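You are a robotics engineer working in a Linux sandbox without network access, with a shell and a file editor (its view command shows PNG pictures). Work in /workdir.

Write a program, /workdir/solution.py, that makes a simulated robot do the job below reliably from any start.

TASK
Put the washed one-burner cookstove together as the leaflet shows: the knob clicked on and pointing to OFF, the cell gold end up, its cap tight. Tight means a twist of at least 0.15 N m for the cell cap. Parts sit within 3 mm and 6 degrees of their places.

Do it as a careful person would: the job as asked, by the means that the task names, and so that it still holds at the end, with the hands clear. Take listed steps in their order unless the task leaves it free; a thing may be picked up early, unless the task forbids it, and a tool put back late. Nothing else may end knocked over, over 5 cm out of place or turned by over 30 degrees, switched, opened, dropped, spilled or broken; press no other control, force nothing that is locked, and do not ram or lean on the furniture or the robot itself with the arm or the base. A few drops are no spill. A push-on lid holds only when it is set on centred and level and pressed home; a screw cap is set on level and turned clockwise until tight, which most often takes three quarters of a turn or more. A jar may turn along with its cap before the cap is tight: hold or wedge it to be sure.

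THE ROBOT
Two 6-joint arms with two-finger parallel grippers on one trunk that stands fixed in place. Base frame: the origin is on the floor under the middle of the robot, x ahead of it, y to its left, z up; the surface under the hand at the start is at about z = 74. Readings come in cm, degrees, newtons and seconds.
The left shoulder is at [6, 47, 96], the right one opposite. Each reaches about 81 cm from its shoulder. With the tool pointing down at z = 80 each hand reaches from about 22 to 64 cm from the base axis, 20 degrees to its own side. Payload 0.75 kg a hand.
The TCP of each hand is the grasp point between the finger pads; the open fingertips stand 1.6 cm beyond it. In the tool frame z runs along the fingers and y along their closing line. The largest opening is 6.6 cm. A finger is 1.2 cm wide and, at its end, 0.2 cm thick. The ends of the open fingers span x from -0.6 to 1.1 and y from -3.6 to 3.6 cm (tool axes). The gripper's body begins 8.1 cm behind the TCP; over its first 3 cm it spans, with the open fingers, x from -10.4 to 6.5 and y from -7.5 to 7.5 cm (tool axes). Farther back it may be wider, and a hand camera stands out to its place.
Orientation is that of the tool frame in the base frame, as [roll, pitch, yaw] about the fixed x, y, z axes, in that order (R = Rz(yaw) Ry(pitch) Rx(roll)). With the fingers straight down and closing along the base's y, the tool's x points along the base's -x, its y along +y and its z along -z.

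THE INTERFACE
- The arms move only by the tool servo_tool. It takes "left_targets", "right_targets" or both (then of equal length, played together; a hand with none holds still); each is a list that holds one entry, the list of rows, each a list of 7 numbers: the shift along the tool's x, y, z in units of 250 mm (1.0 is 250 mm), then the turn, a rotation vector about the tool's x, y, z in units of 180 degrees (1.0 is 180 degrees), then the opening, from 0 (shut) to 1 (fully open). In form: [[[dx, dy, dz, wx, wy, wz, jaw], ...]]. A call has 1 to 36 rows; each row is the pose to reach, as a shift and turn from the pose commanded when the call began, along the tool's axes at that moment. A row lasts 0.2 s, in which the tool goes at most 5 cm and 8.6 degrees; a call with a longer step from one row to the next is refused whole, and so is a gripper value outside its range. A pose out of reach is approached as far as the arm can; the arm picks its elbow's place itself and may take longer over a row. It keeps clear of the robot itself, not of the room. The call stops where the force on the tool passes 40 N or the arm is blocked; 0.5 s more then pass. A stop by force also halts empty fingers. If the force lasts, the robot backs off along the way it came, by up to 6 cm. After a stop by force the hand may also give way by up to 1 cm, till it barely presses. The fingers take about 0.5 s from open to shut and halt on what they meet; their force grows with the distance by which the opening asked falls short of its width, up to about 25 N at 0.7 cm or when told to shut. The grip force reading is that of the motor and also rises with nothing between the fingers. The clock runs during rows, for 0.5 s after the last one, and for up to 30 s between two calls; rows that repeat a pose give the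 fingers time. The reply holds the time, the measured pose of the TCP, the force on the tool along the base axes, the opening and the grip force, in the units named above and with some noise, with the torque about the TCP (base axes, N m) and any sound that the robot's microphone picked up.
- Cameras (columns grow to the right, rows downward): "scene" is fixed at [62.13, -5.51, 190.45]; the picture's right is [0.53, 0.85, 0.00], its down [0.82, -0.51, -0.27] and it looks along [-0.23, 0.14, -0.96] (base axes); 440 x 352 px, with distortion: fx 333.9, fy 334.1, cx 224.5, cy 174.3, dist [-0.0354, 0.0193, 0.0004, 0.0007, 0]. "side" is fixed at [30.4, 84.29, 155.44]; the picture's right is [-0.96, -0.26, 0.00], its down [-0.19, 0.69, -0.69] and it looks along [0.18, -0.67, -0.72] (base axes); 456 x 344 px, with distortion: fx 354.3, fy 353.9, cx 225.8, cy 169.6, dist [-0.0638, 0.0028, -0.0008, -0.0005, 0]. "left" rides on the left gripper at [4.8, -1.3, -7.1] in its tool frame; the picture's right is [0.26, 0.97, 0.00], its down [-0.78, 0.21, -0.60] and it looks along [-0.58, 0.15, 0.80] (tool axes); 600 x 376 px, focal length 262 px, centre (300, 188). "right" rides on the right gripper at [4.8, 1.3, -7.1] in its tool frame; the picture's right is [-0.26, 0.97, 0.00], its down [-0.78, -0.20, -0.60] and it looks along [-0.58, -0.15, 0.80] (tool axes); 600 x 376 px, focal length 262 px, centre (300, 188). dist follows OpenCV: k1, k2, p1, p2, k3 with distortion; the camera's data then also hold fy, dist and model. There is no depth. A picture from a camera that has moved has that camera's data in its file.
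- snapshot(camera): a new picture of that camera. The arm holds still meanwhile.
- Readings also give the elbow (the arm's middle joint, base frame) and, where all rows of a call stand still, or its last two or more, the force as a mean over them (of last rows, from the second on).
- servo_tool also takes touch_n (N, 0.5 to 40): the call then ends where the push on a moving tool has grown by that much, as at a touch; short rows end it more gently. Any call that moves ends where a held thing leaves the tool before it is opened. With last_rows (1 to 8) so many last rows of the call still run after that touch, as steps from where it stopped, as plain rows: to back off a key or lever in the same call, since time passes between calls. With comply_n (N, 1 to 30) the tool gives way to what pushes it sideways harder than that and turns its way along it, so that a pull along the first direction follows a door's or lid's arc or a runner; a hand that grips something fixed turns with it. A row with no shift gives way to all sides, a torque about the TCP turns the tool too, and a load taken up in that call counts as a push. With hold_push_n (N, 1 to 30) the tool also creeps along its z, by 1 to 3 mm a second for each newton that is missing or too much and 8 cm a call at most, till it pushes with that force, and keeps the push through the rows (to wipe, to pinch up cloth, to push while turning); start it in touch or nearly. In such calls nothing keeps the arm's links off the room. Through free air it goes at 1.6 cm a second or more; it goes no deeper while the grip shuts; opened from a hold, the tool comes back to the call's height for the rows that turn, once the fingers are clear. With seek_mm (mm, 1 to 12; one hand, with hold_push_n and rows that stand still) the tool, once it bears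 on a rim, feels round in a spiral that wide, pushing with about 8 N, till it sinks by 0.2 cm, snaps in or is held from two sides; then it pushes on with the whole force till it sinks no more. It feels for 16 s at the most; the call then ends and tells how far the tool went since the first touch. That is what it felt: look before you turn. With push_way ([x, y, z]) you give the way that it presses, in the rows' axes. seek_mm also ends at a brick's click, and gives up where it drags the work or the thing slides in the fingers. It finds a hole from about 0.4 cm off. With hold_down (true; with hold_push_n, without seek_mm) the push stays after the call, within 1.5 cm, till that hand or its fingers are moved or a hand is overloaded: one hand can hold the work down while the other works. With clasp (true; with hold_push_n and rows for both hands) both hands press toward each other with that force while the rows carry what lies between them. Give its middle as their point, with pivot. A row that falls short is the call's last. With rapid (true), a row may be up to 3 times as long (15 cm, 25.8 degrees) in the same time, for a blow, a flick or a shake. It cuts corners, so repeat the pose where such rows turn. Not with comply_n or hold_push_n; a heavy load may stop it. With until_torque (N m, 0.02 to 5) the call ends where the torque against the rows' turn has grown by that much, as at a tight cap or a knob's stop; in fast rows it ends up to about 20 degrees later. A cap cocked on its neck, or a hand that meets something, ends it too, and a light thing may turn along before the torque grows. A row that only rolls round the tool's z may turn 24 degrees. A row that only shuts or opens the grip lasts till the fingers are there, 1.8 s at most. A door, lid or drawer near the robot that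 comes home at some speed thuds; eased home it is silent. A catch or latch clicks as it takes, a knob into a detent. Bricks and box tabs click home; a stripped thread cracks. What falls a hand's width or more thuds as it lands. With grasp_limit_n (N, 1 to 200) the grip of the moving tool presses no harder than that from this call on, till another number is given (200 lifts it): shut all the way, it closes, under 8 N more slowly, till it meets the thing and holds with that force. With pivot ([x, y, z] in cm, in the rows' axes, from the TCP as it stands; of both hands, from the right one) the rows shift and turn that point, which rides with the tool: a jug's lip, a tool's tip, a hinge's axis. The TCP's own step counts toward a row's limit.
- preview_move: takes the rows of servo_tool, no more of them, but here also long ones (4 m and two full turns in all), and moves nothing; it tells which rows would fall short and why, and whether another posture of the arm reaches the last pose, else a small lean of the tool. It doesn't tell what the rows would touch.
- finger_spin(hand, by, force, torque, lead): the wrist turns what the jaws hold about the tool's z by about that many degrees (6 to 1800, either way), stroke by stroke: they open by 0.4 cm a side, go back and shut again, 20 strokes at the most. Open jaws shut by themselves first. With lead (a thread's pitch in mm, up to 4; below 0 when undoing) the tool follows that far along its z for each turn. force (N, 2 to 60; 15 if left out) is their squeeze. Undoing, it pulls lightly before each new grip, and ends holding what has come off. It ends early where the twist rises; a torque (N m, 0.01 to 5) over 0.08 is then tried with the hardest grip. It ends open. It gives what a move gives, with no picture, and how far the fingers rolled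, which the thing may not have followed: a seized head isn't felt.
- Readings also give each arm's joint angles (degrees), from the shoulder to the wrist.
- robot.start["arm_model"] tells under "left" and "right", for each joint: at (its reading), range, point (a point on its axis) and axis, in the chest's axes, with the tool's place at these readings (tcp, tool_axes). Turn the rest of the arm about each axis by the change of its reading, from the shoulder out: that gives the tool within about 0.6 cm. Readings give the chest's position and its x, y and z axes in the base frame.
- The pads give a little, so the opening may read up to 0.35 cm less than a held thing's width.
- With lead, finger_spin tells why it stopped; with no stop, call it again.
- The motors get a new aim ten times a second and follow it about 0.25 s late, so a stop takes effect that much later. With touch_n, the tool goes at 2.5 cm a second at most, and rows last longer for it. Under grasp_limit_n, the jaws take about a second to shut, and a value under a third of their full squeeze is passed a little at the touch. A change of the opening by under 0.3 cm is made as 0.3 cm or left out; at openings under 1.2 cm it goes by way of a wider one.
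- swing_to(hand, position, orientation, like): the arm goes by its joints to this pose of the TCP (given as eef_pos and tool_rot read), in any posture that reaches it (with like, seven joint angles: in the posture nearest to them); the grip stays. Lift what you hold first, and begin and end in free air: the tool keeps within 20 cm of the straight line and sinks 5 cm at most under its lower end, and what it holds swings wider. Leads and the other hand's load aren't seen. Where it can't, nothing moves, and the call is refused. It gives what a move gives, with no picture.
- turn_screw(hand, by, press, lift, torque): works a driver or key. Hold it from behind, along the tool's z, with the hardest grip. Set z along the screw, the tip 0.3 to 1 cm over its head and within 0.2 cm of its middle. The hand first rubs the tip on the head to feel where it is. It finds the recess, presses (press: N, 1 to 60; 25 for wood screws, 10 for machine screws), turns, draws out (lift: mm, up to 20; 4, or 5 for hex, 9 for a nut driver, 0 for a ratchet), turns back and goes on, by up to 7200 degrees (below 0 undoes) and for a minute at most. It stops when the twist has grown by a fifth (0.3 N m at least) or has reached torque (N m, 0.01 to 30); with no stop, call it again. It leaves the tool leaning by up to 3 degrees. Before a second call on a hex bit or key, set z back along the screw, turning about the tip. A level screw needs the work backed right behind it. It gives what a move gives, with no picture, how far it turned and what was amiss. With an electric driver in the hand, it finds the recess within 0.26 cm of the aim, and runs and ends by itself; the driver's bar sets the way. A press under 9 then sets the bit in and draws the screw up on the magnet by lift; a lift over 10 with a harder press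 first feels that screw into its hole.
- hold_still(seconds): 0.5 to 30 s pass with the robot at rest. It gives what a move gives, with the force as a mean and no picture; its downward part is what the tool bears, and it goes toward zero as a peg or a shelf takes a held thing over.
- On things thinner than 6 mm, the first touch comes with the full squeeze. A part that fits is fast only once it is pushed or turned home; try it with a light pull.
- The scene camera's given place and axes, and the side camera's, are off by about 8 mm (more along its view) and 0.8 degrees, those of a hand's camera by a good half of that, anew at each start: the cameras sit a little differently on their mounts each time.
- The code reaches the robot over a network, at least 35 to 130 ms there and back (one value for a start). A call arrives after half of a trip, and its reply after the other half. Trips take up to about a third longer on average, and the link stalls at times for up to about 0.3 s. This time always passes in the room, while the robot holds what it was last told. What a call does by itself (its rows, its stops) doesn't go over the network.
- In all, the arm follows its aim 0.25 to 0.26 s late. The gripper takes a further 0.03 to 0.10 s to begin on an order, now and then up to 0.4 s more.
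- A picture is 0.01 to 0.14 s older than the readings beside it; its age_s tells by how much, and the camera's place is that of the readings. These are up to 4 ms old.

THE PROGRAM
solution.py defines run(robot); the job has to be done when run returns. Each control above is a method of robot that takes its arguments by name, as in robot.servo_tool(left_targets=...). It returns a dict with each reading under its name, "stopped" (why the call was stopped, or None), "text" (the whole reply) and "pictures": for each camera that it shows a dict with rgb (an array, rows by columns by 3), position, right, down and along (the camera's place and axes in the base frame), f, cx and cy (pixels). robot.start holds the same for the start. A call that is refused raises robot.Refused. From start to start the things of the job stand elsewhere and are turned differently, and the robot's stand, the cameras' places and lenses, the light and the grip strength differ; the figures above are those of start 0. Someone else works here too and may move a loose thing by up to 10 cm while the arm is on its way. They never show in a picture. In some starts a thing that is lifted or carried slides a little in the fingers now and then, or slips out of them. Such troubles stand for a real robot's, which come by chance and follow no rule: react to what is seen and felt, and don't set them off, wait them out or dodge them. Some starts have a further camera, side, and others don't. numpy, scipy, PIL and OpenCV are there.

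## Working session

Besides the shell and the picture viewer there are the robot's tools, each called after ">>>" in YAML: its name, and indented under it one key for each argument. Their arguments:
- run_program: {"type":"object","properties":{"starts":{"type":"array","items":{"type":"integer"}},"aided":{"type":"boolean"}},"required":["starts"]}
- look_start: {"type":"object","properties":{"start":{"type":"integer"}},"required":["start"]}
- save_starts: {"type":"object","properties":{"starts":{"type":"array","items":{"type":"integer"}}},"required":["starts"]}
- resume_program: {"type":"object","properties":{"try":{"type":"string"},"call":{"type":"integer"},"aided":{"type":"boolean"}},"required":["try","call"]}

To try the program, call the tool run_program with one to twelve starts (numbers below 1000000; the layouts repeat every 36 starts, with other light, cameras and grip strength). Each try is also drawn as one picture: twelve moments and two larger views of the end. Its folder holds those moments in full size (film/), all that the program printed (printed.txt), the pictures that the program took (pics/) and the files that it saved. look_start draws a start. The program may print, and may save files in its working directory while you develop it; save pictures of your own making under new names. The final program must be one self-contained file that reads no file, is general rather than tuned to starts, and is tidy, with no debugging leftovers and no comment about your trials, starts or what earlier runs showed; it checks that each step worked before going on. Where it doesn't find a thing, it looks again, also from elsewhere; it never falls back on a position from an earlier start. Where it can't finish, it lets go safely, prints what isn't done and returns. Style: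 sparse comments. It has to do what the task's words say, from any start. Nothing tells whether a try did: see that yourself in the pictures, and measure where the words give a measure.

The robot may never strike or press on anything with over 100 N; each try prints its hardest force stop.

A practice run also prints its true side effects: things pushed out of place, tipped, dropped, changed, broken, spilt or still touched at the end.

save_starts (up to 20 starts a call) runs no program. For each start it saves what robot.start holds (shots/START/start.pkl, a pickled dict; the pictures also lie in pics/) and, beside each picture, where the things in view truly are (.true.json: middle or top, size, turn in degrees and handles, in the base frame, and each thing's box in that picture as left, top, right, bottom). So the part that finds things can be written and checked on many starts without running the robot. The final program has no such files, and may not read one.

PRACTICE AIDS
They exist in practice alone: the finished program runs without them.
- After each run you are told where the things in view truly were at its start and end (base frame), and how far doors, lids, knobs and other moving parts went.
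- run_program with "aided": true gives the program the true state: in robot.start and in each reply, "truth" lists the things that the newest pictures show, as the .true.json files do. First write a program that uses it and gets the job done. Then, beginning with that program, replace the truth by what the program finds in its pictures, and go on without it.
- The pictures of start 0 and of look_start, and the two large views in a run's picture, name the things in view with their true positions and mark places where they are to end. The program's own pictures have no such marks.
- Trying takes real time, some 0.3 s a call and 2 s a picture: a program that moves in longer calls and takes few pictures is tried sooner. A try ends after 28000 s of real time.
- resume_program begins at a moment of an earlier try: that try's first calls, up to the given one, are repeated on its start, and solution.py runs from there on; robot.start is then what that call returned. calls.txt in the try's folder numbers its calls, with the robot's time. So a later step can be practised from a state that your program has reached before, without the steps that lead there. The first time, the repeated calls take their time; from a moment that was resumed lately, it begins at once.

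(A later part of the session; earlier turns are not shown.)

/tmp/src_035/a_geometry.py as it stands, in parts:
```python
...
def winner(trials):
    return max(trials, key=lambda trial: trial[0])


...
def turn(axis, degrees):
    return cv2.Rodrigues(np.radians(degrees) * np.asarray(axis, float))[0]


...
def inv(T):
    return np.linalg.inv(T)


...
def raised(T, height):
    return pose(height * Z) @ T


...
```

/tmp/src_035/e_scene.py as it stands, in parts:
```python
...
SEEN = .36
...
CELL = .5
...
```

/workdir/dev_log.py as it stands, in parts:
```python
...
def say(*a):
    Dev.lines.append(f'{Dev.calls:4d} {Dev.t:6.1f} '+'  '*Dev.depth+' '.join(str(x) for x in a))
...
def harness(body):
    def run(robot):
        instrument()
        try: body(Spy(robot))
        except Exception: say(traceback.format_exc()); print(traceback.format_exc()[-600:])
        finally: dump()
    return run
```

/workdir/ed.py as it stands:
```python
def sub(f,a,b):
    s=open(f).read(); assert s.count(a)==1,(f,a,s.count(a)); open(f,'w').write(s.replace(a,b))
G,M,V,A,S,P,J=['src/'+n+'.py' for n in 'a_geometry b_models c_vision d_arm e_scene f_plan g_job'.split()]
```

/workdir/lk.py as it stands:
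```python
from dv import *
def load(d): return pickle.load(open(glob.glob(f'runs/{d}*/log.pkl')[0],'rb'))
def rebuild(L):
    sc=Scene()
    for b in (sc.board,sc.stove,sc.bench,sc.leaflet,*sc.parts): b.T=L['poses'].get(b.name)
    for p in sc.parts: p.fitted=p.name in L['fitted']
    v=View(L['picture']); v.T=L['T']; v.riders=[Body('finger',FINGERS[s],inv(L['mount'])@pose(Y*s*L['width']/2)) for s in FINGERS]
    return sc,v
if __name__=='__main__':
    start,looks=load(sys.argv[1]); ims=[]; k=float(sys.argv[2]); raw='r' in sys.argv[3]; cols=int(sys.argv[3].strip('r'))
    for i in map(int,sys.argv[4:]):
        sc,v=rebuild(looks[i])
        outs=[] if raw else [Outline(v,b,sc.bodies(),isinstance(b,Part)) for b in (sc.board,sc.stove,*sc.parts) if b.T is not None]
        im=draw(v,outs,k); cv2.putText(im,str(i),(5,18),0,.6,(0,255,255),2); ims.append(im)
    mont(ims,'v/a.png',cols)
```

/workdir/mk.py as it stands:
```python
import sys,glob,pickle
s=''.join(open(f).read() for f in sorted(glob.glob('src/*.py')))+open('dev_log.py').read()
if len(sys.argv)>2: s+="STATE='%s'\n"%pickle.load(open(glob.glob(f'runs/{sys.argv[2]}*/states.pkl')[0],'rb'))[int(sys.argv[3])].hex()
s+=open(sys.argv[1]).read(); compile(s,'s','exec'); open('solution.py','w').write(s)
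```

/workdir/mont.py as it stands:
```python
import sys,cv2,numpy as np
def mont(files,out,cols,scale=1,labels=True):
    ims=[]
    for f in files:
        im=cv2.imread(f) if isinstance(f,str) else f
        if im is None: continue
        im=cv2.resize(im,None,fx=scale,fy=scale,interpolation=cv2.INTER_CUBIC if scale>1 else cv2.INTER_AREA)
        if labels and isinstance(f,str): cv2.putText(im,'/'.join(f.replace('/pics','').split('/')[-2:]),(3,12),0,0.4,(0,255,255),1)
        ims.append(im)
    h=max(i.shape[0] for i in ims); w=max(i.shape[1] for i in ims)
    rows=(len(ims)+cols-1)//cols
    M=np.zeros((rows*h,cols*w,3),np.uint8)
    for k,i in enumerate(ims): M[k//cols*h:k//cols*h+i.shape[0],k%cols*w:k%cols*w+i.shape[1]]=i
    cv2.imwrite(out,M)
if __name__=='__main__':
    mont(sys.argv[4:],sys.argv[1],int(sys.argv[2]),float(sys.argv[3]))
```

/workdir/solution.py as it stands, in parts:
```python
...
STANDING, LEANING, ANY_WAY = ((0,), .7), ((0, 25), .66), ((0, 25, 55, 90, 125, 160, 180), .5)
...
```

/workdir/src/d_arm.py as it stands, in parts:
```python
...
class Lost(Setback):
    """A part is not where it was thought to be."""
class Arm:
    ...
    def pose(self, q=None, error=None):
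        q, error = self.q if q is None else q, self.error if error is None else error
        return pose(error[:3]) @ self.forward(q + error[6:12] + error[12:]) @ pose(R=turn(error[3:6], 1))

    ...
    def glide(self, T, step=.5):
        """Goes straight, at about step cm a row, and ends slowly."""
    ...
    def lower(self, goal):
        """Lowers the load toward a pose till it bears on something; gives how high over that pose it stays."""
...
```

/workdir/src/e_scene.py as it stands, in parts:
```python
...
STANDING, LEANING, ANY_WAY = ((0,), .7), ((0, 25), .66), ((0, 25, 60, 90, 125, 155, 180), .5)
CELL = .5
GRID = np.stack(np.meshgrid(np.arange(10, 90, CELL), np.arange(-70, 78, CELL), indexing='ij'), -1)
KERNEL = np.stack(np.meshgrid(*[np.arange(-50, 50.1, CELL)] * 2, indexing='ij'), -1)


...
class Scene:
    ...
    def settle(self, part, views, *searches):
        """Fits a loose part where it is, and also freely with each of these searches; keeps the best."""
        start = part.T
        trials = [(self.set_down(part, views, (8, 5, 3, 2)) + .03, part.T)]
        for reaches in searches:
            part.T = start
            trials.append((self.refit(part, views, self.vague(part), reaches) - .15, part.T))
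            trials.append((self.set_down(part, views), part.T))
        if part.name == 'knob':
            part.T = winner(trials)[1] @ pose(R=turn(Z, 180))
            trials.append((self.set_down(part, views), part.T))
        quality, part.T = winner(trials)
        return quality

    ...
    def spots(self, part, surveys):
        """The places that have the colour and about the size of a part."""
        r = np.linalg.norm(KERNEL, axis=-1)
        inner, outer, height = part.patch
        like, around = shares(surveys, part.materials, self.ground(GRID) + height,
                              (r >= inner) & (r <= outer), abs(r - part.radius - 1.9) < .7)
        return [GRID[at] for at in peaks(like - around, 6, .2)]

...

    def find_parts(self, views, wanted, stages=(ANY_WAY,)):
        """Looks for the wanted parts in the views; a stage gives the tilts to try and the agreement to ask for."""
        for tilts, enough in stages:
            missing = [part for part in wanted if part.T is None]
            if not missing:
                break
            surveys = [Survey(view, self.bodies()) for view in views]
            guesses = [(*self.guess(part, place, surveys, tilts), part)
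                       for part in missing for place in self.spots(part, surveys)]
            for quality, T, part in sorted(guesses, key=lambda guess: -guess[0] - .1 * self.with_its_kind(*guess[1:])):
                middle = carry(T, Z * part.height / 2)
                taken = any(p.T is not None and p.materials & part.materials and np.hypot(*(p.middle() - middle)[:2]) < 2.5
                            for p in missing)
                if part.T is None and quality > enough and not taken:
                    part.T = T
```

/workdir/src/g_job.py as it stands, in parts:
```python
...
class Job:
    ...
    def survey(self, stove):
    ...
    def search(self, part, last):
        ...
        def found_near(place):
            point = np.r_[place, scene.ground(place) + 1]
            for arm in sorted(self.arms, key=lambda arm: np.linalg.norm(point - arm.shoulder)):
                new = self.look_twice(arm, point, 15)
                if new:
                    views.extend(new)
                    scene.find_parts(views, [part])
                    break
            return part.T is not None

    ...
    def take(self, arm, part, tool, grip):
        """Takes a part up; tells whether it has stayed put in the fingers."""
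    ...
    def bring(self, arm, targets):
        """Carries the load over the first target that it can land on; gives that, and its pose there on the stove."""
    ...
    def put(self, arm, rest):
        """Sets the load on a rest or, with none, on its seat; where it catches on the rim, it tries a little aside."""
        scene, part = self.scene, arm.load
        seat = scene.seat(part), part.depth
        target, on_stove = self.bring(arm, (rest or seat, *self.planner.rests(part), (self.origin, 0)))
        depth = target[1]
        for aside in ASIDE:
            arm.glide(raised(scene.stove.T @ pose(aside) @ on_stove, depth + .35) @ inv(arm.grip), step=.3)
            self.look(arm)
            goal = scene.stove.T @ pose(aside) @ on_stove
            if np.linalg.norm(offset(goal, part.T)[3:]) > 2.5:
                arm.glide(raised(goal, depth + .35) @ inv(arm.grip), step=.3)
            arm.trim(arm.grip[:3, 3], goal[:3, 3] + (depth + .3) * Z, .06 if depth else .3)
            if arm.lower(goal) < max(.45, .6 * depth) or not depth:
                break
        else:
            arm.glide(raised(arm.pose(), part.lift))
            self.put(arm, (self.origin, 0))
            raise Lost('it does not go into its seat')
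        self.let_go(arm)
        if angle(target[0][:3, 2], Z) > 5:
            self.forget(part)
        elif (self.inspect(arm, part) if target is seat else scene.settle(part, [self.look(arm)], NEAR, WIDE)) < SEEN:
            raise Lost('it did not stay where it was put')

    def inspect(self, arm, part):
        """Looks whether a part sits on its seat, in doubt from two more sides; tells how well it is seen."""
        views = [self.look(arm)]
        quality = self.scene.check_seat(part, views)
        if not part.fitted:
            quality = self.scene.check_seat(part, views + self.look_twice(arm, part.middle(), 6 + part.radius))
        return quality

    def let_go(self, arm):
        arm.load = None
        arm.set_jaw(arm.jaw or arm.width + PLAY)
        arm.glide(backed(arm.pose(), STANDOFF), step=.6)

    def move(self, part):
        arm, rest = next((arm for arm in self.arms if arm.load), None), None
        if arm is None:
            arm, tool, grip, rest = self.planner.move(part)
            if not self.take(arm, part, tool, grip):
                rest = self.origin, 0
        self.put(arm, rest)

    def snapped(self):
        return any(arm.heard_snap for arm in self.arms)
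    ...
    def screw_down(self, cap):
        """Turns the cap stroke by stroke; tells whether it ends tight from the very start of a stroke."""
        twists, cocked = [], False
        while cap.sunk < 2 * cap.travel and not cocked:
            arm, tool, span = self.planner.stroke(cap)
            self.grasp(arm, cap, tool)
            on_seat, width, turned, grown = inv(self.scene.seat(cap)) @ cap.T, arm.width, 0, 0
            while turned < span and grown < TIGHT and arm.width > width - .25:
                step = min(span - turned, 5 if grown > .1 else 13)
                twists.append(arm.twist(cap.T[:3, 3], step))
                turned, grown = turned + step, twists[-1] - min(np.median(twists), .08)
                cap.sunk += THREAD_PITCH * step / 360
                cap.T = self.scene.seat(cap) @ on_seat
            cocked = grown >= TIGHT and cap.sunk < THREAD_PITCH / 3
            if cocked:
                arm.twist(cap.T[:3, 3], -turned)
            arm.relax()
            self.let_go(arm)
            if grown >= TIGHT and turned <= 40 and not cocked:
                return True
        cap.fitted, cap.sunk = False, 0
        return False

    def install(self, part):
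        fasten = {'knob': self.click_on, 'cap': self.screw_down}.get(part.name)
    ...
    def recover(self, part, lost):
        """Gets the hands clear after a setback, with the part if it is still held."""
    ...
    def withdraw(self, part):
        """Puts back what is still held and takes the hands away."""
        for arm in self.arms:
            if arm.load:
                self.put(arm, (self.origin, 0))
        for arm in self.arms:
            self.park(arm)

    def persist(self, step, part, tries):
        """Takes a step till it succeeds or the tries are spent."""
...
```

```bash
cd /workdir && cat dev_log.py; cat dev_flip.py; cat h21.py; cat lg.sh; cat sv.py; ls runs | tail -30
```

```text
import pickle, time, traceback
np.set_printoptions(suppress=True, precision=2, linewidth=200)
TNAMES={'drip dish':'drip dish','mixing tube':'mixing tube','brass burner ring':'brass ring','burner top':'burner top','pan support':'pan support','knob collar':'collar','igniter cell':'cell','burner knob':'knob','cell cap':'cap','one-burner stove body':'stove','burner parts board':'board','burner leaflet':'leaflet'}
class Dev:
    states={}; lines=[]; sends=[]; looks=[]; truth={}; calls=0; t=0; job=None; depth=0; last=None; start=None
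def say(*a):
    Dev.lines.append(f'{Dev.calls:4d} {Dev.t:6.1f} '+'  '*Dev.depth+' '.join(str(x) for x in a))
def note_truth(r):
    t=r.get('truth')
    if t:
        for e in (t['things'] if isinstance(t,dict) else t):
            if e['name'] in TNAMES: Dev.truth[TNAMES[e['name']]]=dict(e,call=Dev.calls)
class Spy:
    def __init__(self,robot): self.r=robot; self.start=robot.start; self.Refused=robot.Refused; note_truth(robot.start); Dev.start=dict(robot.start)
    def __getattr__(self,name):
        f=getattr(self.r,name)
        def call(**k):
            if Dev.job and hasattr(Dev.job,'planner'): Dev.states[Dev.calls]=save_state(Dev.job)
            r=f(**k); Dev.calls+=1; Dev.t=r.get('t',Dev.t); note_truth(r); Dev.last=r
            extra={a:b for a,b in r.items() if not a.startswith(('left','right','chest')) and a not in('t','text','pictures','truth') and b}
            text=[l for l in r['text'].split('\n') if l and not l.startswith(('left_','right_','chest','t:','truth','left joints allow','right joints allow'))]
            text=[l for l in text if not l.startswith('stops so far')]
            if name!='snapshot' and text: say('**',name,[t[:90] for t in text],[(r[h+'_eef_pos'],r[h+'_wrist_force'],r[h+'_gripper_width'],r[h+'_gripper_force']) for h in ('left','right') if h+'_targets' in k])
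            return r
        return call
def world():
    sc=Dev.job.scene
    return pose((*Dev.truth['board']['centre'][:2],75.2))@inv(sc.board.T) if 'board' in Dev.truth else np.eye(4)
def versus(p):
    sc=Dev.job.scene
    if p.T is None: return p.name+' unknown'
    rel=inv(sc.seat(p))@p.T; s=f'{p.name} seat {rel[:3,3]} tilt {turn_vector(turn_onto(Z,rel[:3,2]))[:2].round(1)}'+(f' yaw {wrap(heading(rel[:3,0]),p.period):.1f}' if p.period else '')
    e=Dev.truth.get(p.name)
    if e and e['call']>=Dev.calls-1: s+=f" | true {e['centre']} T{e['tilt']} y{e['yaw']} err {carry(world(),p.middle())-e['centre']}"
    return s
def trace(cls,name,after=None,before=None):
    f=getattr(cls,name)
    def g(self,*a,**k):
        if before: say('>',name,before(self,*a,**k)); Dev.depth+=1
        try: r=f(self,*a,**k)
        except Setback as e:
            if not hasattr(e,'told'): say('!! Setback',name,e); e.told=1
            raise
        finally:
            if before: Dev.depth-=1
        t=after and after(self,r,*a,**k)
        if t: say(name,t)
        return r
    setattr(cls,name,g)
def state(a):
    s=f"lag {(a.ordered-a.read)[:3,3]} F {a.reading('wrist_force').round()} w {a.width:.2f}"
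    if a.load: s+=f" load {(inv(Dev.job.scene.seat(a.load))@a.load.T)[:3,3]}"
    return s
def after_look(job,view,arm):
    sc=job.scene
    Dev.looks.append(dict(call=Dev.calls,arm=arm.name,picture=Dev.last['pictures'][arm.name],T=view.T,mount=arm.mount,width=arm.width,q=arm.q,error=arm.error.copy(),load=arm.load and arm.load.name,
        poses={b.name:b.T for b in sc.bodies()},fitted=[p.name for p in sc.parts if p.fitted],truth=dict(Dev.truth),prior=Dev.prior))
    return f"#{len(Dev.looks)-1} {arm.name} q {arm.q.round()} cam {Dev.cam}"+(' '+versus(arm.load) if arm.load else '')
def cheapest(options):
    r=min(options,key=lambda o:o[0]); Dev.cost=r[0]; return r
def instrument():
    init=Job.__init__
    def init2(self,robot): Dev.job=self; init(self,robot)
    Job.__init__=init2
    pc=Scene.place_camera
    def place_camera(self,arm,view):
        T0=arm.pose(); Dev.prior=(view.T,arm.camera_doubt()); o=pc(self,arm,view); Dev.cam=f'{o:.2f} {offset(arm.pose(),T0)}'; return o
    Scene.place_camera=place_camera
    trace(Job,'look',after_look)
    send=Arm.send
    def send2(a,orders,**k):
        q0,o0=a.q,a.joints(a.ordered); send(a,orders,**k)
        Dev.sends.append(dict(call=Dev.calls,arm=a.name,q0=q0,q=a.q,orders=np.array([o0]+[a.joints(T) for T in orders]),load=a.load and a.load.name,F=a.reading('wrist_force'),M=a.reading('moment'),by=[f.name for f in traceback.extract_stack()]))
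    Arm.send=send2
    trace(Arm,'glide',lambda s,r,T,*a,**k:f'miss {offset(s.pose(),T)} '+state(s))
    trace(Arm,'press',lambda s,r,d:f'{d} '+state(s))
    trace(Arm,'relax',lambda s,r:state(s))
    trace(Arm,'twist',lambda s,r,c,d:f'{d} q7 {s.q[5]:.0f} M {r:.2f} '+state(s)+f' tip {carry(s.pose(),TIP)-c}')
    trace(Arm,'lower',lambda s,r,g:f'left {r:.2f}',lambda s,g:'')
    trace(Scene,'check_seat',lambda s,r,p,v,*a:f'{r:.2f} fitted {p.fitted} '+versus(p))
    trace(Planner,'stroke',lambda s,r,p:f'{r[0].name} tilt {angle(r[1][:3,2],-Z):.0f} span {r[2]}')
    trace(Job,'search',None,lambda s,p,l:p.name)
    trace(Job,'recover',None,lambda s,p,l:f'{p.name} {l}')
    trace(Job,'persist',lambda s,r,st,p,n:f'{st.__name__} {p.name} {r}')
    trace(Arm,'trim',lambda s,r,p,g,w:f'miss {carry(s.pose(),p)-g} '+state(s),lambda s,p,g,w:carry(s.pose(),p)-g)
    trace(Arm,'set_jaw',lambda s,r,w,**k:f'{w:.1f} '+state(s))
    trace(Job,'travel',lambda s,r,a,T:f'{a.name} to {T[:3,3]} tilt {angle(T[:3,2],-Z):.0f} miss {offset(a.pose(),T)} '+state(a))
    trace(Scene,'settle',lambda s,r,p,v,*a:len(a)>1 and f'{r:.2f} '+versus(p))
    trace(Scene,'place_load',lambda s,r,a,v:f'{r:.2f} grip moved {offset(a.grip,Dev.grip)}',lambda s,a,v:setattr(Dev,'grip',a.grip) or '')
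    trace(Scene,'find_parts',lambda s,r,v,w,*a:'\n'+'\n'.join(versus(p) for p in w),lambda s,v,w,*a:[p.name for p in w])
    trace(Planner,'move',lambda s,r,p,*a:f'{p.name} {r[0].name} tilt {angle(r[1][:3,2],-Z):.0f} cost {Dev.cost:.1f} rest {r[3] is not None}')
    trace(Job,'grasp',None,lambda s,a,p,t:p.name)
def save_state(job):
    sc=job.scene; plain=lambda o:{k:v for k,v in o.__dict__.items() if k in('T','fitted','done','error','doubt','friction','jaw','grip','ordered','mount','out_of_step','sunk','origin','heard_snap')}
    return pickle.dumps(([plain(o) for o in (job,*job.arms,sc.board,sc.stove,sc.bench,sc.leaflet,*sc.parts)],[a.load and a.load.name for a in job.arms],Dev.truth,Dev.calls))
def resume(robot,blob):
    things,loads,Dev.truth,Dev.calls=pickle.loads(bytes.fromhex(blob)); Arm.find_mount=lambda s:None
    job=Job(robot); sc=job.scene
    for o,d in zip((job,*job.arms,sc.board,sc.stove,sc.bench,sc.leaflet,*sc.parts),things): o.__dict__.update(d)
    for a,l in zip(job.arms,loads): a.load=l and [p for p in sc.parts if p.name==l][0]
    return job
def dump():
    pickle.dump(Dev.states,open('states.pkl','wb'))
    open('log.txt','w').write('\n'.join(l for l in Dev.lines if not l.endswith('> place_load '))+'\n')
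    pickle.dump((Dev.start,Dev.looks),open('log.pkl','wb')); pickle.dump(Dev.sends,open('sends.pkl','wb'))
def from_truth(job):
    Wi=inv(world())
    for p in job.scene.parts:
        e=Dev.truth.get(p.name)
        if e and not e['tilt']: p.T=Wi@pose((*e['centre'][:2],e['foot_top_z'][0]),turn(Z,e['yaw']))
def harness(body):
    def run(robot):
        instrument()
        try: body(Spy(robot))
        except Exception: say(traceback.format_exc()); print(traceback.format_exc()[-600:])
        finally: dump()
    return run
import inspect as _i, textwrap as _t
def cheat_search(job,part):
    sc=job.scene; job.overview(); e=Dev.truth[part.name]; point=carry(inv(world()),e['centre']); part.T=None
    for arm in sorted(job.arms, key=lambda arm: np.linalg.norm(point - arm.shoulder)):
        views=job.look_twice(arm,point,15)
        if views: break
    e=Dev.truth[part.name]; point=carry(inv(world()),e['centre'])
    sv=[Survey(v,sc.bodies()) for v in views]
    gs=[sc.guess(part,point[:2],sv,(t,)) for t in (0,25,55,90,125,160,180)]
    say('DATA',part.name,len(Dev.looks)-len(views),len(Dev.looks)-1,e['tilt'],[(round(q,2),round(angle(T[:3,2],Z))) for q,T in gs])
    part.T=max(gs,key=lambda g:g[0]-abs(angle(g[1][:3,2],Z)-e['tilt'])/50)[1]; say(versus(part))
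def flip(job,part):
    for _ in range(3):
        if part.T is None: cheat_search(job,part)
        if angle(part.T[:3,2],Z)>130: return
        global SIGN; SIGN=-1
        try: arm,tool,grip,rest=job.planner.roll(part)
        finally: SIGN=1
        say('flip',part.name,arm.name,angle(tool[:3,2],-Z),angle(rest[0][:3,2],Z),rest[0][:3,3])
        job.take(arm,part,tool,grip); job.put(arm,rest)
    if part.T is None: cheat_search(job,part)
SIGN=1
Job.search=lambda job,part,last:cheat_search(job,part)
def body(robot):
    job=Job(robot); job.survey(job.scene.stove)
    for p in job.scene.parts:
        if p.name not in ('drip dish','pan support','cell'):
            job.persist(lambda p:flip(job,p),p,3)
            pass
        if not job.persist(job.install,p,8): break
run=harness(body)
from sv import *
d,n=sys.argv[1].split(':'); start,sc,views,tr,W=survey('runs/'+d); p=[p for p in sc.parts if n in p.name][0]; e=tr[p.name]
sc.find_parts(views,[x for x in sc.parts if x is not p],(STANDING,LEANING)); true=carry(inv(W),e['centre']); print(true,e['tilt'],e['yaw'])
sv=[Survey(v,sc.bodies()) for v in views]; spots=sc.spots(p,sv); print(spots); place=min(spots,key=lambda s:np.hypot(*(s-true[:2])))
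_c=Scene.credit
def credit(s,part,vs):
    r=_c(s,part,vs); q=agreement([Outline(v,part,s.bodies(),True) for v in vs]); print(round(q,2),round(r,2),part.middle()-true,part.T[:3,2]); s.vs=vs; return r
Scene.credit=credit
q,p.T=sc.guess(p,place,sv,eval(sys.argv[2]))
ims=[]
for v in sc.vs:
    c=v.project(p.middle()); r=v.f*5/carry(inv(v.T),p.middle())[2]
    ims.append(draw(v,[Outline(v,p,sc.bodies(),True)],round(220/r),list(np.r_[c-r,c+r]),.6))
mont(ims,sys.argv[3],3)
#!/bin/bash
# lg.sh run pattern
grep -E "${2:-move |check_seat|Setback|lower left|settle|stroke}" runs/$1/log.txt | sed -E 's/ cam ([0-9.]+) \[[^]]*\]/ c\1/; s/ +/ /g' | cut -c1-${3:-170}
from dv import *
from lk import rebuild
from tab import T as TR
import os
def survey(d):
    start,looks=pickle.load(open(d+'/log.pkl','rb')); s=int(d.split('start')[-1])
    L=[l for l in looks if not any(k in l['poses'] for k in NAMES.values() if k not in('stove','board','leaflet'))]
    sc=rebuild(L[-1])[0]; views=[rebuild(l)[1] for l in L]
    tr={NAMES[k]:v for k,v in TR[s%36].items() if k in NAMES}; tr.update(L[-1]['truth']); tr.update(start.get('alltruth',{}))
    W=pose((*tr['board']['centre'][:2],75.2))@inv(sc.board.T)
    return start,sc,views,tr,W
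_g=Scene.guess
def guess(s,part,*a):
    r=_g(s,part,*a); s.__dict__.setdefault('guesses',[[]])[0].append((*r,part)); return r
Scene.guess=guess
def dirs(args): return [d for a in args for d in sorted(glob.glob(f'runs/{a}*'))]
def one(d):
    start,sc,views,tr,W=survey(d); t=time.time(); sc.find_parts(views,sc.parts,(STANDING,LEANING,ANY_WAY)); out=[]
    for p in sc.parts:
        e=tr.get(p.name)
        if not e: continue
        near=[(k,g[0]) for k,gs in enumerate(sc.guesses) for g in gs if g[2] is p and np.linalg.norm(carry(W@g[1],Z*p.height/2)-e['centre'])<.7]
        far=max([g[0] for gs in sc.guesses for g in gs if g[2] is p and np.linalg.norm(carry(W@g[1],Z*p.height/2)-e['centre'])>=.7],default=0)
        err=np.linalg.norm(carry(W,p.middle())-e['centre']) if p.T is not None else None
        bad='MISS' if err is None else 'WRONG' if err>.7 or abs(angle(p.T[:3,2],Z)-e['tilt'])>10 or p.period and abs(wrap(heading(p.T[:3,0])-e['yaw'],p.period))>15 else ''
        out.append(f"{p.name[-4:]} {max([q for k,q in near],default=0)*100:2.0f}/{far*100:2.0f}{bad}")
    return f"{d[5:]:12s} "+' '.join(out)+f' {time.time()-t:.0f}s'
if __name__=='__main__':
    cv2.setNumThreads(1)
    from multiprocessing import Pool
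    for r in Pool(2).imap(one,dirs(sys.argv[1:])): print(r,flush=True)
032_start35
032_start99
033_start146
033_start149
033_start152
033_start154
033_start156
033_start158
033_start160
033_start161
033_start162
033_start165
033_start167
033_start172
034_start165
035_start183
035_start186
035_start191
035_start193
035_start194
035_start195
035_start198
035_start200
035_start201
035_start204
035_start208
035_start213
036_start24
036_start29
036_start4
```

```bash
cd /workdir && cp -r src /tmp/src_036 && cat > e1.py <<'EOF'
from ed import *
sub(S,"""        if part.name == 'knob':
            part.T = winner(trials)[1] @ pose(R=turn(Z, 180))
""","""        if part.name in REVERSED:
            part.T = winner(trials)[1] @ REVERSED[part.name]
""")
sub(S,"""CELL = .5
GRID = np.stack(np.meshgrid(np.arange(10, 90, CELL), np.arange(-70, 78, CELL), indexing='ij'), -1)
KERNEL = np.stack(np.meshgrid(*[np.arange(-50, 50.1, CELL)] * 2, indexing='ij'), -1)
""","""REVERSED = {'knob': pose(R=turn(Z, 180)), 'cell': pose(3.67 * Z, turn(X, 180))}
GRID = np.stack(np.meshgrid(np.arange(10, 90, .5), np.arange(-70, 78, .5), indexing='ij'), -1)
KERNEL = np.stack(np.meshgrid(*[np.arange(-50, 50.1, .5)] * 2, indexing='ij'), -1)
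""")
EOF
python3 e1.py; cat dv.py | head -20; export OMP_NUM_THREADS=1; python3 h21.py 025_start21:cell "(0,25,60,90,125,155,180)" v/a.png
```

```text
import glob,pickle,time,sys
for f in sorted(glob.glob('src/*.py')): exec(compile(open(f).read(),f,'exec'))
from mont import mont
np.set_printoptions(suppress=True,precision=2,linewidth=200)
NAMES={'drip dish':'drip dish','mixing tube':'mixing tube','brass burner ring':'brass ring','burner top':'burner top','pan support':'pan support','knob collar':'collar','igniter cell':'cell','burner knob':'knob','cell cap':'cap','one-burner stove body':'stove','burner parts board':'board','burner leaflet':'leaflet'}
def draw(view,outs,k=2,box=None,gamma=0.7):
    im=cv2.resize((255*(view.rgb[:,:,::-1].clip(0,255)/255)**gamma).astype(np.uint8),None,fx=k,fy=k,interpolation=cv2.INTER_CUBIC)
    for o in outs:
        if o.view is not view or not len(o.points): continue
        o.search(2); m,t=o.misses(1.5)
        for p,tt,c in zip(o.pixels()[0],t,o.crease):
            cv2.circle(im,tuple(np.round(((p+.5)*k-.5)*16).astype(int).clip(-99999,99999).tolist()),10,((255,200,0) if c else (0,255,0)) if tt>(.15 if c else .3) else (0,0,255),-1,cv2.LINE_AA,4)
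    if box: im=im[max(0,int(box[1]*k)):int(box[3]*k),max(0,int(box[0]*k)):int(box[2]*k)]
    return np.ascontiguousarray(im)
[ 49.36 -47.49  75.3 ] 90 0.0
[array([ 49. , -46.5]), array([ 49. , -49.5])]
0.29 -0.04 [-0.59  1.3   1.48] [-0.35  0.01  0.94]
0.25 -0.1 [0.54 1.09 1.36] [ 0.14 -0.05  0.99]
0.3 -0.05 [-0.18  0.43  1.22] [ 0.1  -0.71 -0.7 ]
0.76 0.43 [-0.02 -0.11 -0.  ] [ 0.01 -1.    0.  ]
0.21 -0.15 [-0.73  1.17  1.31] [0.75 0.01 0.66]
0.76 0.44 [-0.01 -0.12 -0.  ] [ 0.01 -1.    0.  ]
0.29 -0.05 [-0.56  0.11  0.79] [-0.54 -0.76  0.35]
0.46 0.08 [-0.67  0.42  1.  ] [ 0.4  -0.74 -0.54]
0.76 0.45 [-0.01 -0.12 -0.  ] [ 0.01 -1.    0.  ]
0.23 -0.12 [-0.76  1.12  1.21] [-0.71 -0.05 -0.7 ]
0.25 -0.1 [-0.53  0.25  1.44] [-0.47 -0.44  0.76]
0.25 -0.09 [-0.35  1.14  1.22] [-0.22 -0.   -0.98]
```

```bash
cd /workdir && cat > e2.py <<'EOF'
from ed import *
sub(J,'''        """Sets the load on a rest or, with none, on its seat; where it catches on the rim, it tries a little aside."""
''','''        """Sets the load on a rest or, with none, on its seat, a little aside where it catches; tells if it went in."""
''')
sub(J,"""            self.put(arm, (self.origin, 0))
            raise Lost('it does not go into its seat')
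        self.let_go(arm)
""","""            return False
        self.let_go(arm)
""")
sub(J,"""            raise Lost('it did not stay where it was put')
""","""            raise Lost('it did not stay where it was put')
        return True
""")
sub(J,"""        self.put(arm, rest)

""","""        if not self.put(arm, rest):
            self.put(arm, (self.origin, 0))
            raise Lost('it does not go into its seat')

""")
sub(J,"scene.find_parts(views, [part])","scene.find_parts(views, [part], hunch=[place])")
sub(S,"def find_parts(self, views, wanted, stages=(ANY_WAY,)):","def find_parts(self, views, wanted, stages=(ANY_WAY,), hunch=()):")
sub(S,"for part in missing for place in self.spots(part, surveys)]","for part in missing for place in (*self.spots(part, surveys), *hunch)]")
EOF
python3 e2.py
cat > dev_mis.py <<'EOF'
def misplace(job,part,rng):
    sc=job.scene
    for _ in range(3):
        arm,tool,grip,rest=job.planner.move(part)
        job.take(arm,part,tool,grip)
        if rest is None: break
        job.put(arm,rest)
    seat=sc.seat(part),part.depth
    target,on_stove=job.bring(arm,(seat,))
    aside=turn(Z,rng.uniform(0,360))@X*rng.uniform(.6,1.)
    goal=sc.stove.T@pose(aside)@on_stove
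    arm.glide(raised(goal,part.depth+.35)@inv(arm.grip),step=.3)
    h=arm.lower(goal); say('MISPLACED',part.name,aside,h)
    job.let_go(arm)
    if job.inspect(arm,part)<SEEN: raise Lost('it did not stay where it was put')
def body(robot):
    job=Job(robot); job.survey(job.scene.stove); rng=np.random.default_rng(int(job.scene.board.T[0,3]*1000))
    for p in job.scene.parts:
        try: misplace(job,p,rng)
        except Setback as e: job.recover(p,isinstance(e,Lost))
        if not job.persist(job.install,p,8): break
    job.withdraw(p)
run=harness(body)
EOF
python3 mk.py dev_mis.py
```

```text
(no output)
```

>>> run_program:
  starts: [24,29,4,8]
  aided: true

```text
start 24: the program ran to its end; ended at 236 s after 141 calls; force stops 0; side effects: none; picture: runs/037_start24/film.png
truly, at the start (base frame, cm): drip dish middle [55.5, -26.3, 76.0], turned -96.0 degrees; mixing tube middle [34.0, 17.5, 78.1], turned -90.0 degrees; brass burner ring middle [34.4, 40.8, 75.6], turned 56.0 degrees; burner top middle [46.0, 38.8, 76.1], turned -89.0 degrees; pan support middle [50.5, 24.0, 78.7], turned -90.0 degrees; knob collar middle [38.5, -22.0, 76.3], turned -90.0 degrees; igniter cell middle [30.6, -45.5, 76.5], turned -127.0 degrees; burner knob middle [27.4, -8.7, 76.1], turned -154.0 degrees; cell cap middle [43.8, -42.7, 76.4], turned -54.0 degrees; one-burner stove body middle [46.2, -3.3, 79.9], turned -90.0 degrees; burner parts board middle [45.0, -2.0, 75.7], turned -90.0 degrees
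truly, at the end (base frame, cm): drip dish middle [50.3, -2.1, 83.0], turned -87.0 degrees; mixing tube middle [52.2, -0.2, 85.0], turned -37.0 degrees; brass burner ring middle [34.4, 40.8, 75.6], turned 56.0 degrees; burner top middle [46.0, 38.8, 76.1], turned -89.0 degrees; pan support middle [50.5, 24.0, 78.7], turned -90.0 degrees; knob collar middle [38.5, -22.0, 76.3], turned -90.0 degrees; igniter cell middle [30.6, -45.5, 76.5], turned -127.0 degrees; burner knob middle [27.4, -8.7, 76.1], turned -154.0 degrees; cell cap middle [43.8, -42.7, 76.4], turned -54.0 degrees; one-burner stove body middle [46.2, -3.3, 79.9], turned -90.0 degrees; burner parts board middle [45.0, -2.0, 75.7], turned -90.0 degrees; burner leaflet middle [76.0, -12.1, 87.3], turned -93.0 degrees
n.py", line 1595, in g
    try: r=f(self,*a,**k)
           ~^^^^^^^^^^^^^
  File "solution.py", line 1344, in search
    if last is not None and found_near(last[:2]):
                            ~~~~~~~~~~^^^^^^^^^^
  File "solution.py", line 1340, in found_near
    scene.find_parts(views, [part], hunch=[place])
    ~~~~~~~~~~~~~~~~^^^^^^^^^^^^^^^^^^^^^^^^^^^^^^
  File "solution.py", line 1594, in g
    if before: say('>',name,before(self,*a,**k)); Dev.depth+=1
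                            ~~~~~~^^^^^^^^^^^^^
TypeError: instrument.<locals>.<lambda>() got an unexpected keyword argument 'hunch'

start 29: the program ran to its end; ended at 210 s after 135 calls; force stops 0; side effects: none; picture: runs/037_start29/film.png
truly, at the start (base frame, cm): drip dish middle [57.0, -21.5, 76.0], turned -90.0 degrees; mixing tube middle [33.8, 20.8, 78.1], turned -122.0 degrees; brass burner ring middle [40.5, 47.3, 75.0], turned -144.0 degrees; burner top middle [36.5, 33.0, 76.1], turned 6.0 degrees; pan support middle [55.5, 29.0, 78.7], turned -90.0 degrees; knob collar middle [43.5, -17.0, 76.3], turned -90.0 degrees; igniter cell middle [34.1, -12.8, 77.7], turned 147.0 degrees; burner knob middle [45.2, -40.6, 75.4], turned 170.0 degrees; cell cap middle [36.4, -32.4, 76.4], turned -124.0 degrees; one-burner stove body middle [51.2, 1.8, 79.9], turned -90.0 degrees; burner parts board middle [50.0, 3.0, 75.7], turned -90.0 degrees
truly, at the end (base frame, cm): drip dish middle [55.3, 3.0, 83.0], turned -114.0 degrees; mixing tube middle [55.7, 1.1, 84.9], turned -32.0 degrees; brass burner ring middle [40.5, 47.3, 75.0], turned -144.0 degrees; burner top middle [36.5, 33.0, 76.1], turned 6.0 degrees; pan support middle [55.5, 29.0, 78.7], turned -90.0 degrees; knob collar middle [43.5, -17.0, 76.3], turned -90.0 degrees; igniter cell middle [34.1, -12.8, 77.7], turned 147.0 degrees; burner knob middle [45.2, -40.6, 75.4], turned 170.0 degrees; cell cap middle [36.4, -32.4, 76.4], turned -124.0 degrees; one-burner stove body middle [51.2, 1.8, 79.9], turned -90.0 degrees; burner parts board middle [50.0, 3.0, 75.7], turned -90.0 degrees; burner leaflet middle [82.5, 0.6, 87.3], turned -84.0 degrees
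n.py", line 1595, in g
    try: r=f(self,*a,**k)
           ~^^^^^^^^^^^^^
  File "solution.py", line 1344, in search
    if last is not None and found_near(last[:2]):
                            ~~~~~~~~~~^^^^^^^^^^
  File "solution.py", line 1340, in found_near
    scene.find_parts(views, [part], hunch=[place])
    ~~~~~~~~~~~~~~~~^^^^^^^^^^^^^^^^^^^^^^^^^^^^^^
  File "solution.py", line 1594, in g
    if before: say('>',name,before(self,*a,**k)); Dev.depth+=1
                            ~~~~~~^^^^^^^^^^^^^
TypeError: instrument.<locals>.<lambda>() got an unexpected keyword argument 'hunch'

start 4: the program ran to its end; ended at 170 s after 104 calls; force stops 0; side effects: none; picture: runs/037_start4/film.png
truly, at the start (base frame, cm): drip dish middle [59.6, -34.1, 76.0], turned 85.0 degrees; mixing tube middle [39.0, 12.5, 78.1], turned -90.0 degrees; brass burner ring middle [34.4, 27.2, 76.2], turned 48.0 degrees; burner top middle [43.0, 32.1, 76.1], turned 74.0 degrees; pan support middle [55.5, 19.0, 78.7], turned -90.0 degrees; knob collar middle [43.5, -27.0, 76.3], turned -90.0 degrees; igniter cell middle [36.1, -36.0, 77.7], turned 117.0 degrees; burner knob middle [45.8, -35.8, 76.6], turned 3.0 degrees; cell cap middle [33.6, -29.3, 76.4], turned 81.0 degrees; one-burner stove body middle [51.2, -8.2, 79.9], turned -90.0 degrees; burner parts board middle [50.0, -7.0, 75.7], turned -90.0 degrees
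truly, at the end (base frame, cm): drip dish middle [55.1, -7.0, 83.0], turned 96.0 degrees; mixing tube middle [52.5, -7.3, 85.0], turned -78.0 degrees; brass burner ring middle [34.4, 27.2, 76.2], turned 48.0 degrees; burner top middle [43.0, 32.1, 76.1], turned 74.0 degrees; pan support middle [55.5, 19.0, 78.7], turned -90.0 degrees; knob collar middle [43.5, -27.0, 76.3], turned -90.0 degrees; igniter cell middle [36.1, -36.0, 77.7], turned 117.0 degrees; burner knob middle [45.8, -35.8, 76.6], turned 3.0 degrees; cell cap middle [33.6, -29.3, 76.4], turned 81.0 degrees; one-burner stove body middle [51.2, -8.2, 79.9], turned -90.0 degrees; burner parts board middle [50.0, -7.0, 75.7], turned -90.0 degrees; burner leaflet middle [83.7, 3.4, 87.3], turned -74.0 degrees
n.py", line 1595, in g
    try: r=f(self,*a,**k)
           ~^^^^^^^^^^^^^
  File "solution.py", line 1344, in search
    if last is not None and found_near(last[:2]):
                            ~~~~~~~~~~^^^^^^^^^^
  File "solution.py", line 1340, in found_near
    scene.find_parts(views, [part], hunch=[place])
    ~~~~~~~~~~~~~~~~^^^^^^^^^^^^^^^^^^^^^^^^^^^^^^
  File "solution.py", line 1594, in g
    if before: say('>',name,before(self,*a,**k)); Dev.depth+=1
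                            ~~~~~~^^^^^^^^^^^^^
TypeError: instrument.<locals>.<lambda>() got an unexpected keyword argument 'hunch'

start 8: the program ran to its end; ended at 143 s after 82 calls; force stops 0; side effects: none; picture: runs/037_start8/film.png
truly, at the start (base frame, cm): drip dish middle [56.6, -27.7, 76.0], turned -95.0 degrees; mixing tube middle [29.2, 15.3, 78.1], turned 177.0 degrees; brass burner ring middle [30.4, 28.5, 76.2], turned -32.0 degrees; burner top middle [32.4, 41.1, 74.9], turned -132.0 degrees; pan support middle [50.5, 28.6, 78.7], turned 110.0 degrees; knob collar middle [38.5, -22.0, 76.3], turned -90.0 degrees; igniter cell middle [28.8, -18.8, 77.7], turned -53.0 degrees; burner knob middle [50.1, -44.3, 76.1], turned -12.0 degrees; cell cap middle [39.6, -33.0, 76.4], turned -166.0 degrees; one-burner stove body middle [46.2, -3.2, 79.9], turned -90.0 degrees; burner parts board middle [45.0, -2.0, 75.7], turned -90.0 degrees
truly, at the end (base frame, cm): drip dish middle [50.4, -1.3, 84.2], turned -86.0 degrees; mixing tube middle [29.2, 15.3, 78.1], turned 177.0 degrees; brass burner ring middle [30.4, 28.5, 76.2], turned -32.0 degrees; burner top middle [32.4, 41.1, 74.9], turned -132.0 degrees; pan support middle [50.5, 28.6, 78.7], turned 110.0 degrees; knob collar middle [38.5, -22.0, 76.3], turned -90.0 degrees; igniter cell middle [28.8, -18.8, 77.7], turned -53.0 degrees; burner knob middle [50.1, -44.3, 76.1], turned -12.0 degrees; cell cap middle [39.6, -33.0, 76.4], turned -166.0 degrees; one-burner stove body middle [46.2, -3.2, 79.9], turned -90.0 degrees; burner parts board middle [45.0, -2.0, 75.7], turned -90.0 degrees; burner leaflet middle [79.2, -11.5, 87.3], turned -99.0 degrees
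n.py", line 1595, in g
    try: r=f(self,*a,**k)
           ~^^^^^^^^^^^^^
  File "solution.py", line 1344, in search
    if last is not None and found_near(last[:2]):
                            ~~~~~~~~~~^^^^^^^^^^
  File "solution.py", line 1340, in found_near
    scene.find_parts(views, [part], hunch=[place])
    ~~~~~~~~~~~~~~~~^^^^^^^^^^^^^^^^^^^^^^^^^^^^^^
  File "solution.py", line 1594, in g
    if before: say('>',name,before(self,*a,**k)); Dev.depth+=1
                            ~~~~~~^^^^^^^^^^^^^
TypeError: instrument.<locals>.<lambda>() got an unexpected keyword argument 'hunch'
```

```bash
cd /workdir && sed -i "s/lambda s,r,v,w,\*a:'/lambda s,r,v,w,*a,**k:'/; s/lambda s,v,w,\*a:\[/lambda s,v,w,*a,**k:[/" dev_log.py && grep -n "find_parts" dev_log.py && python3 mk.py dev_mis.py; for s in 24 29 4 8; do ./lg.sh 037_start$s "MISP|check_seat|Setback|settle"; done
```

```text
92:    trace(Scene,'find_parts',lambda s,r,v,w,*a,**k:'\n'+'\n'.join(versus(p) for p in w),lambda s,v,w,*a,**k:[p.name for p in w])
 52 97.3 settle 0.77 drip dish seat [ 5.35 -24.23 -6.98] tilt [ 0. -0.] | true [55.5, -26.3, 76.0] T0 y-96.0 err [-0.01 0.04 0.08]
 67 120.3 MISPLACED drip dish [-0.35 -0.69 0. ] 0.718380355901374
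 70 123.9 check_seat 0.84 fitted False drip dish seat [-0.05 -0.39 1.11] tilt [ 9.7 -2.9] | true [50.1, -2.5, 84.1] T10 y-103.0 err [-0.07 -0.07 0.06]
 76 132.3 check_seat 0.91 fitted False drip dish seat [-0.09 -0.38 1.07] tilt [ 9.9 -3. ] | true [50.1, -2.5, 84.1] T10 y-103.0 err [-0.07 -0.05 0.02]
 80 141.4 settle 0.91 drip dish seat [-0.16 -0.37 1.05] tilt [ 9.7 -2.4] | true [50.1, -2.5, 84.1] T10 y-103.0 err [-0.11 -0.05 0. ]
 107 175.5 check_seat 0.85 fitted True drip dish seat [ 0.09 -0.06 0. ] tilt [0. 0.] | true [50.3, -2.1, 83.0] T0 y-87.0 err [-0.05 0.01 0.06]
 110 183.2 settle 0.60 mixing tube seat [-16.18 19.51 -4.78] tilt [-0. 0.] | true [34.0, 17.5, 78.1] T0 y-90.0 err [-0. -0.03 0.02]
 123 206.2 MISPLACED mixing tube [-0.69 -0.5 0. ] 3.538086194376504
 126 209.6 check_seat 0.19 fitted False mixing tube seat [ 0.18 0.06 -0. ] tilt [0. 0.] | true [52.2, -0.2, 85.0] T80 y-37.0 err [-1.85 -1.75 -2.1 ]
 132 218.1 check_seat 0.18 fitted False mixing tube seat [0.12 0.13 0. ] tilt [-0. -0.] | true [52.2, -0.2, 85.0] T80 y-37.0 err [-1.91 -1.67 -2.1 ]
 52 85.1 settle 0.77 drip dish seat [ 1.83 -24.38 -6.98] tilt [ 0. -0.] | true [57.0, -21.5, 76.0] T0 y-90.0 err [-0.01 0.12 0.08]
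 67 107.9 MISPLACED drip dish [-0.18 0.83 0. ] 1.1485678968010689
 70 111.5 check_seat 0.52 fitted False drip dish seat [-0.2 0.93 1.26] tilt [-1.9 -1.1] | true [55.1, 3.9, 84.2] T11 y-113.0 err [-0.16 0.06 0.12]
 76 119.7 check_seat 0.56 fitted False drip dish seat [-0.34 0.74 1.47] tilt [-3.3 -2.2] | true [55.1, 3.9, 84.2] T11 y-113.0 err [-0.27 -0.09 0.33]
 79 125.7 settle 0.51 drip dish seat [-0.45 0.81 1.37] tilt [-0. -0.] | true [55.1, 3.9, 84.2] T11 y-113.0 err [-0.34 -0.06 0.23]
 102 154.5 check_seat 0.80 fitted True drip dish seat [ 0.04 -0.01 0. ] tilt [0. 0.] | true [55.3, 3.0, 83.0] T0 y-114.0 err [-0.05 -0. 0.06]
 106 165.4 settle 0.52 mixing tube seat [-21.46 17.71 -4.79] tilt [-0. 0.] | true [33.8, 20.8, 78.1] T0 y-122.0 err [-0.02 -0.04 0.01]
 118 187.5 MISPLACED mixing tube [-0.09 0.63 0. ] 3.539891863903165
 121 191.1 check_seat 0.33 fitted False mixing tube seat [-0.04 0.2 3.38] tilt [-1.2 -2.6] | true [55.7, 1.1, 84.9] T78 y-32.0 err [-0.69 2.19 1.38]
 127 199.0 check_seat 0.32 fitted False mixing tube seat [0.15 0.38 3.47] tilt [ 8.1 -1.7] | true [55.7, 1.1, 84.9] T78 y-32.0 err [-0.46 1.89 1.44]
 52 91.2 settle 0.62 drip dish seat [ 4.44 -27.08 -6.97] tilt [ 0. -0.] | true [59.6, -34.1, 76.0] T0 y85.0 err [0.01 0.02 0.09]
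 68 115.0 MISPLACED drip dish [ 0.5 -0.58 0. ] 0.6663748538431662
 71 118.5 check_seat 0.78 fitted True drip dish seat [-0.01 0.04 0. ] tilt [0. 0.] | true [55.2, -7.0, 83.0] T0 y96.0 err [-0.06 0.03 0.06]
 74 124.4 settle 0.73 mixing tube seat [-16.19 19.51 -4.8 ] tilt [ 0. -0.] | true [39.0, 12.5, 78.1] T0 y-90.0 err [-0.06 -0.03 -0. ]
 87 145.5 MISPLACED mixing tube [ 0.66 -0.05 0. ] 3.5621868947412736
 90 149.2 check_seat 0.18 fitted False mixing tube seat [-0.09 -0. 0. ] tilt [ 0. -0.] | true [52.5, -7.3, 85.0] T81 y-78.0 err [ 2.59 0.25 -2.1 ]
 96 156.9 check_seat 0.20 fitted False mixing tube seat [-0.05 0.02 -0. ] tilt [0. 0.] | true [52.5, -7.3, 85.0] T81 y-78.0 err [ 2.63 0.28 -2.1 ]
 52 98.2 settle 0.73 drip dish seat [ 6.47 -25.73 -6.97] tilt [ 0. -0.] | true [56.6, -27.7, 76.0] T0 y-95.0 err [ 0.01 -0.06 0.09]
 67 121.1 MISPLACED drip dish [0.14 0.63 0. ] 1.1279436922403931
 70 124.7 check_seat 0.29 fitted False drip dish seat [ 0.02 0.01 -0. ] tilt [-0. -0.] | true [50.4, -1.3, 84.2] T10 y-86.0 err [-0.26 -0.72 -1.14]
 76 133.3 check_seat 0.29 fitted False drip dish seat [0.04 0.09 0. ] tilt [-0. 0.] | true [50.4, -1.3, 84.2] T10 y-86.0 err [-0.2 -0.65 -1.14]
```

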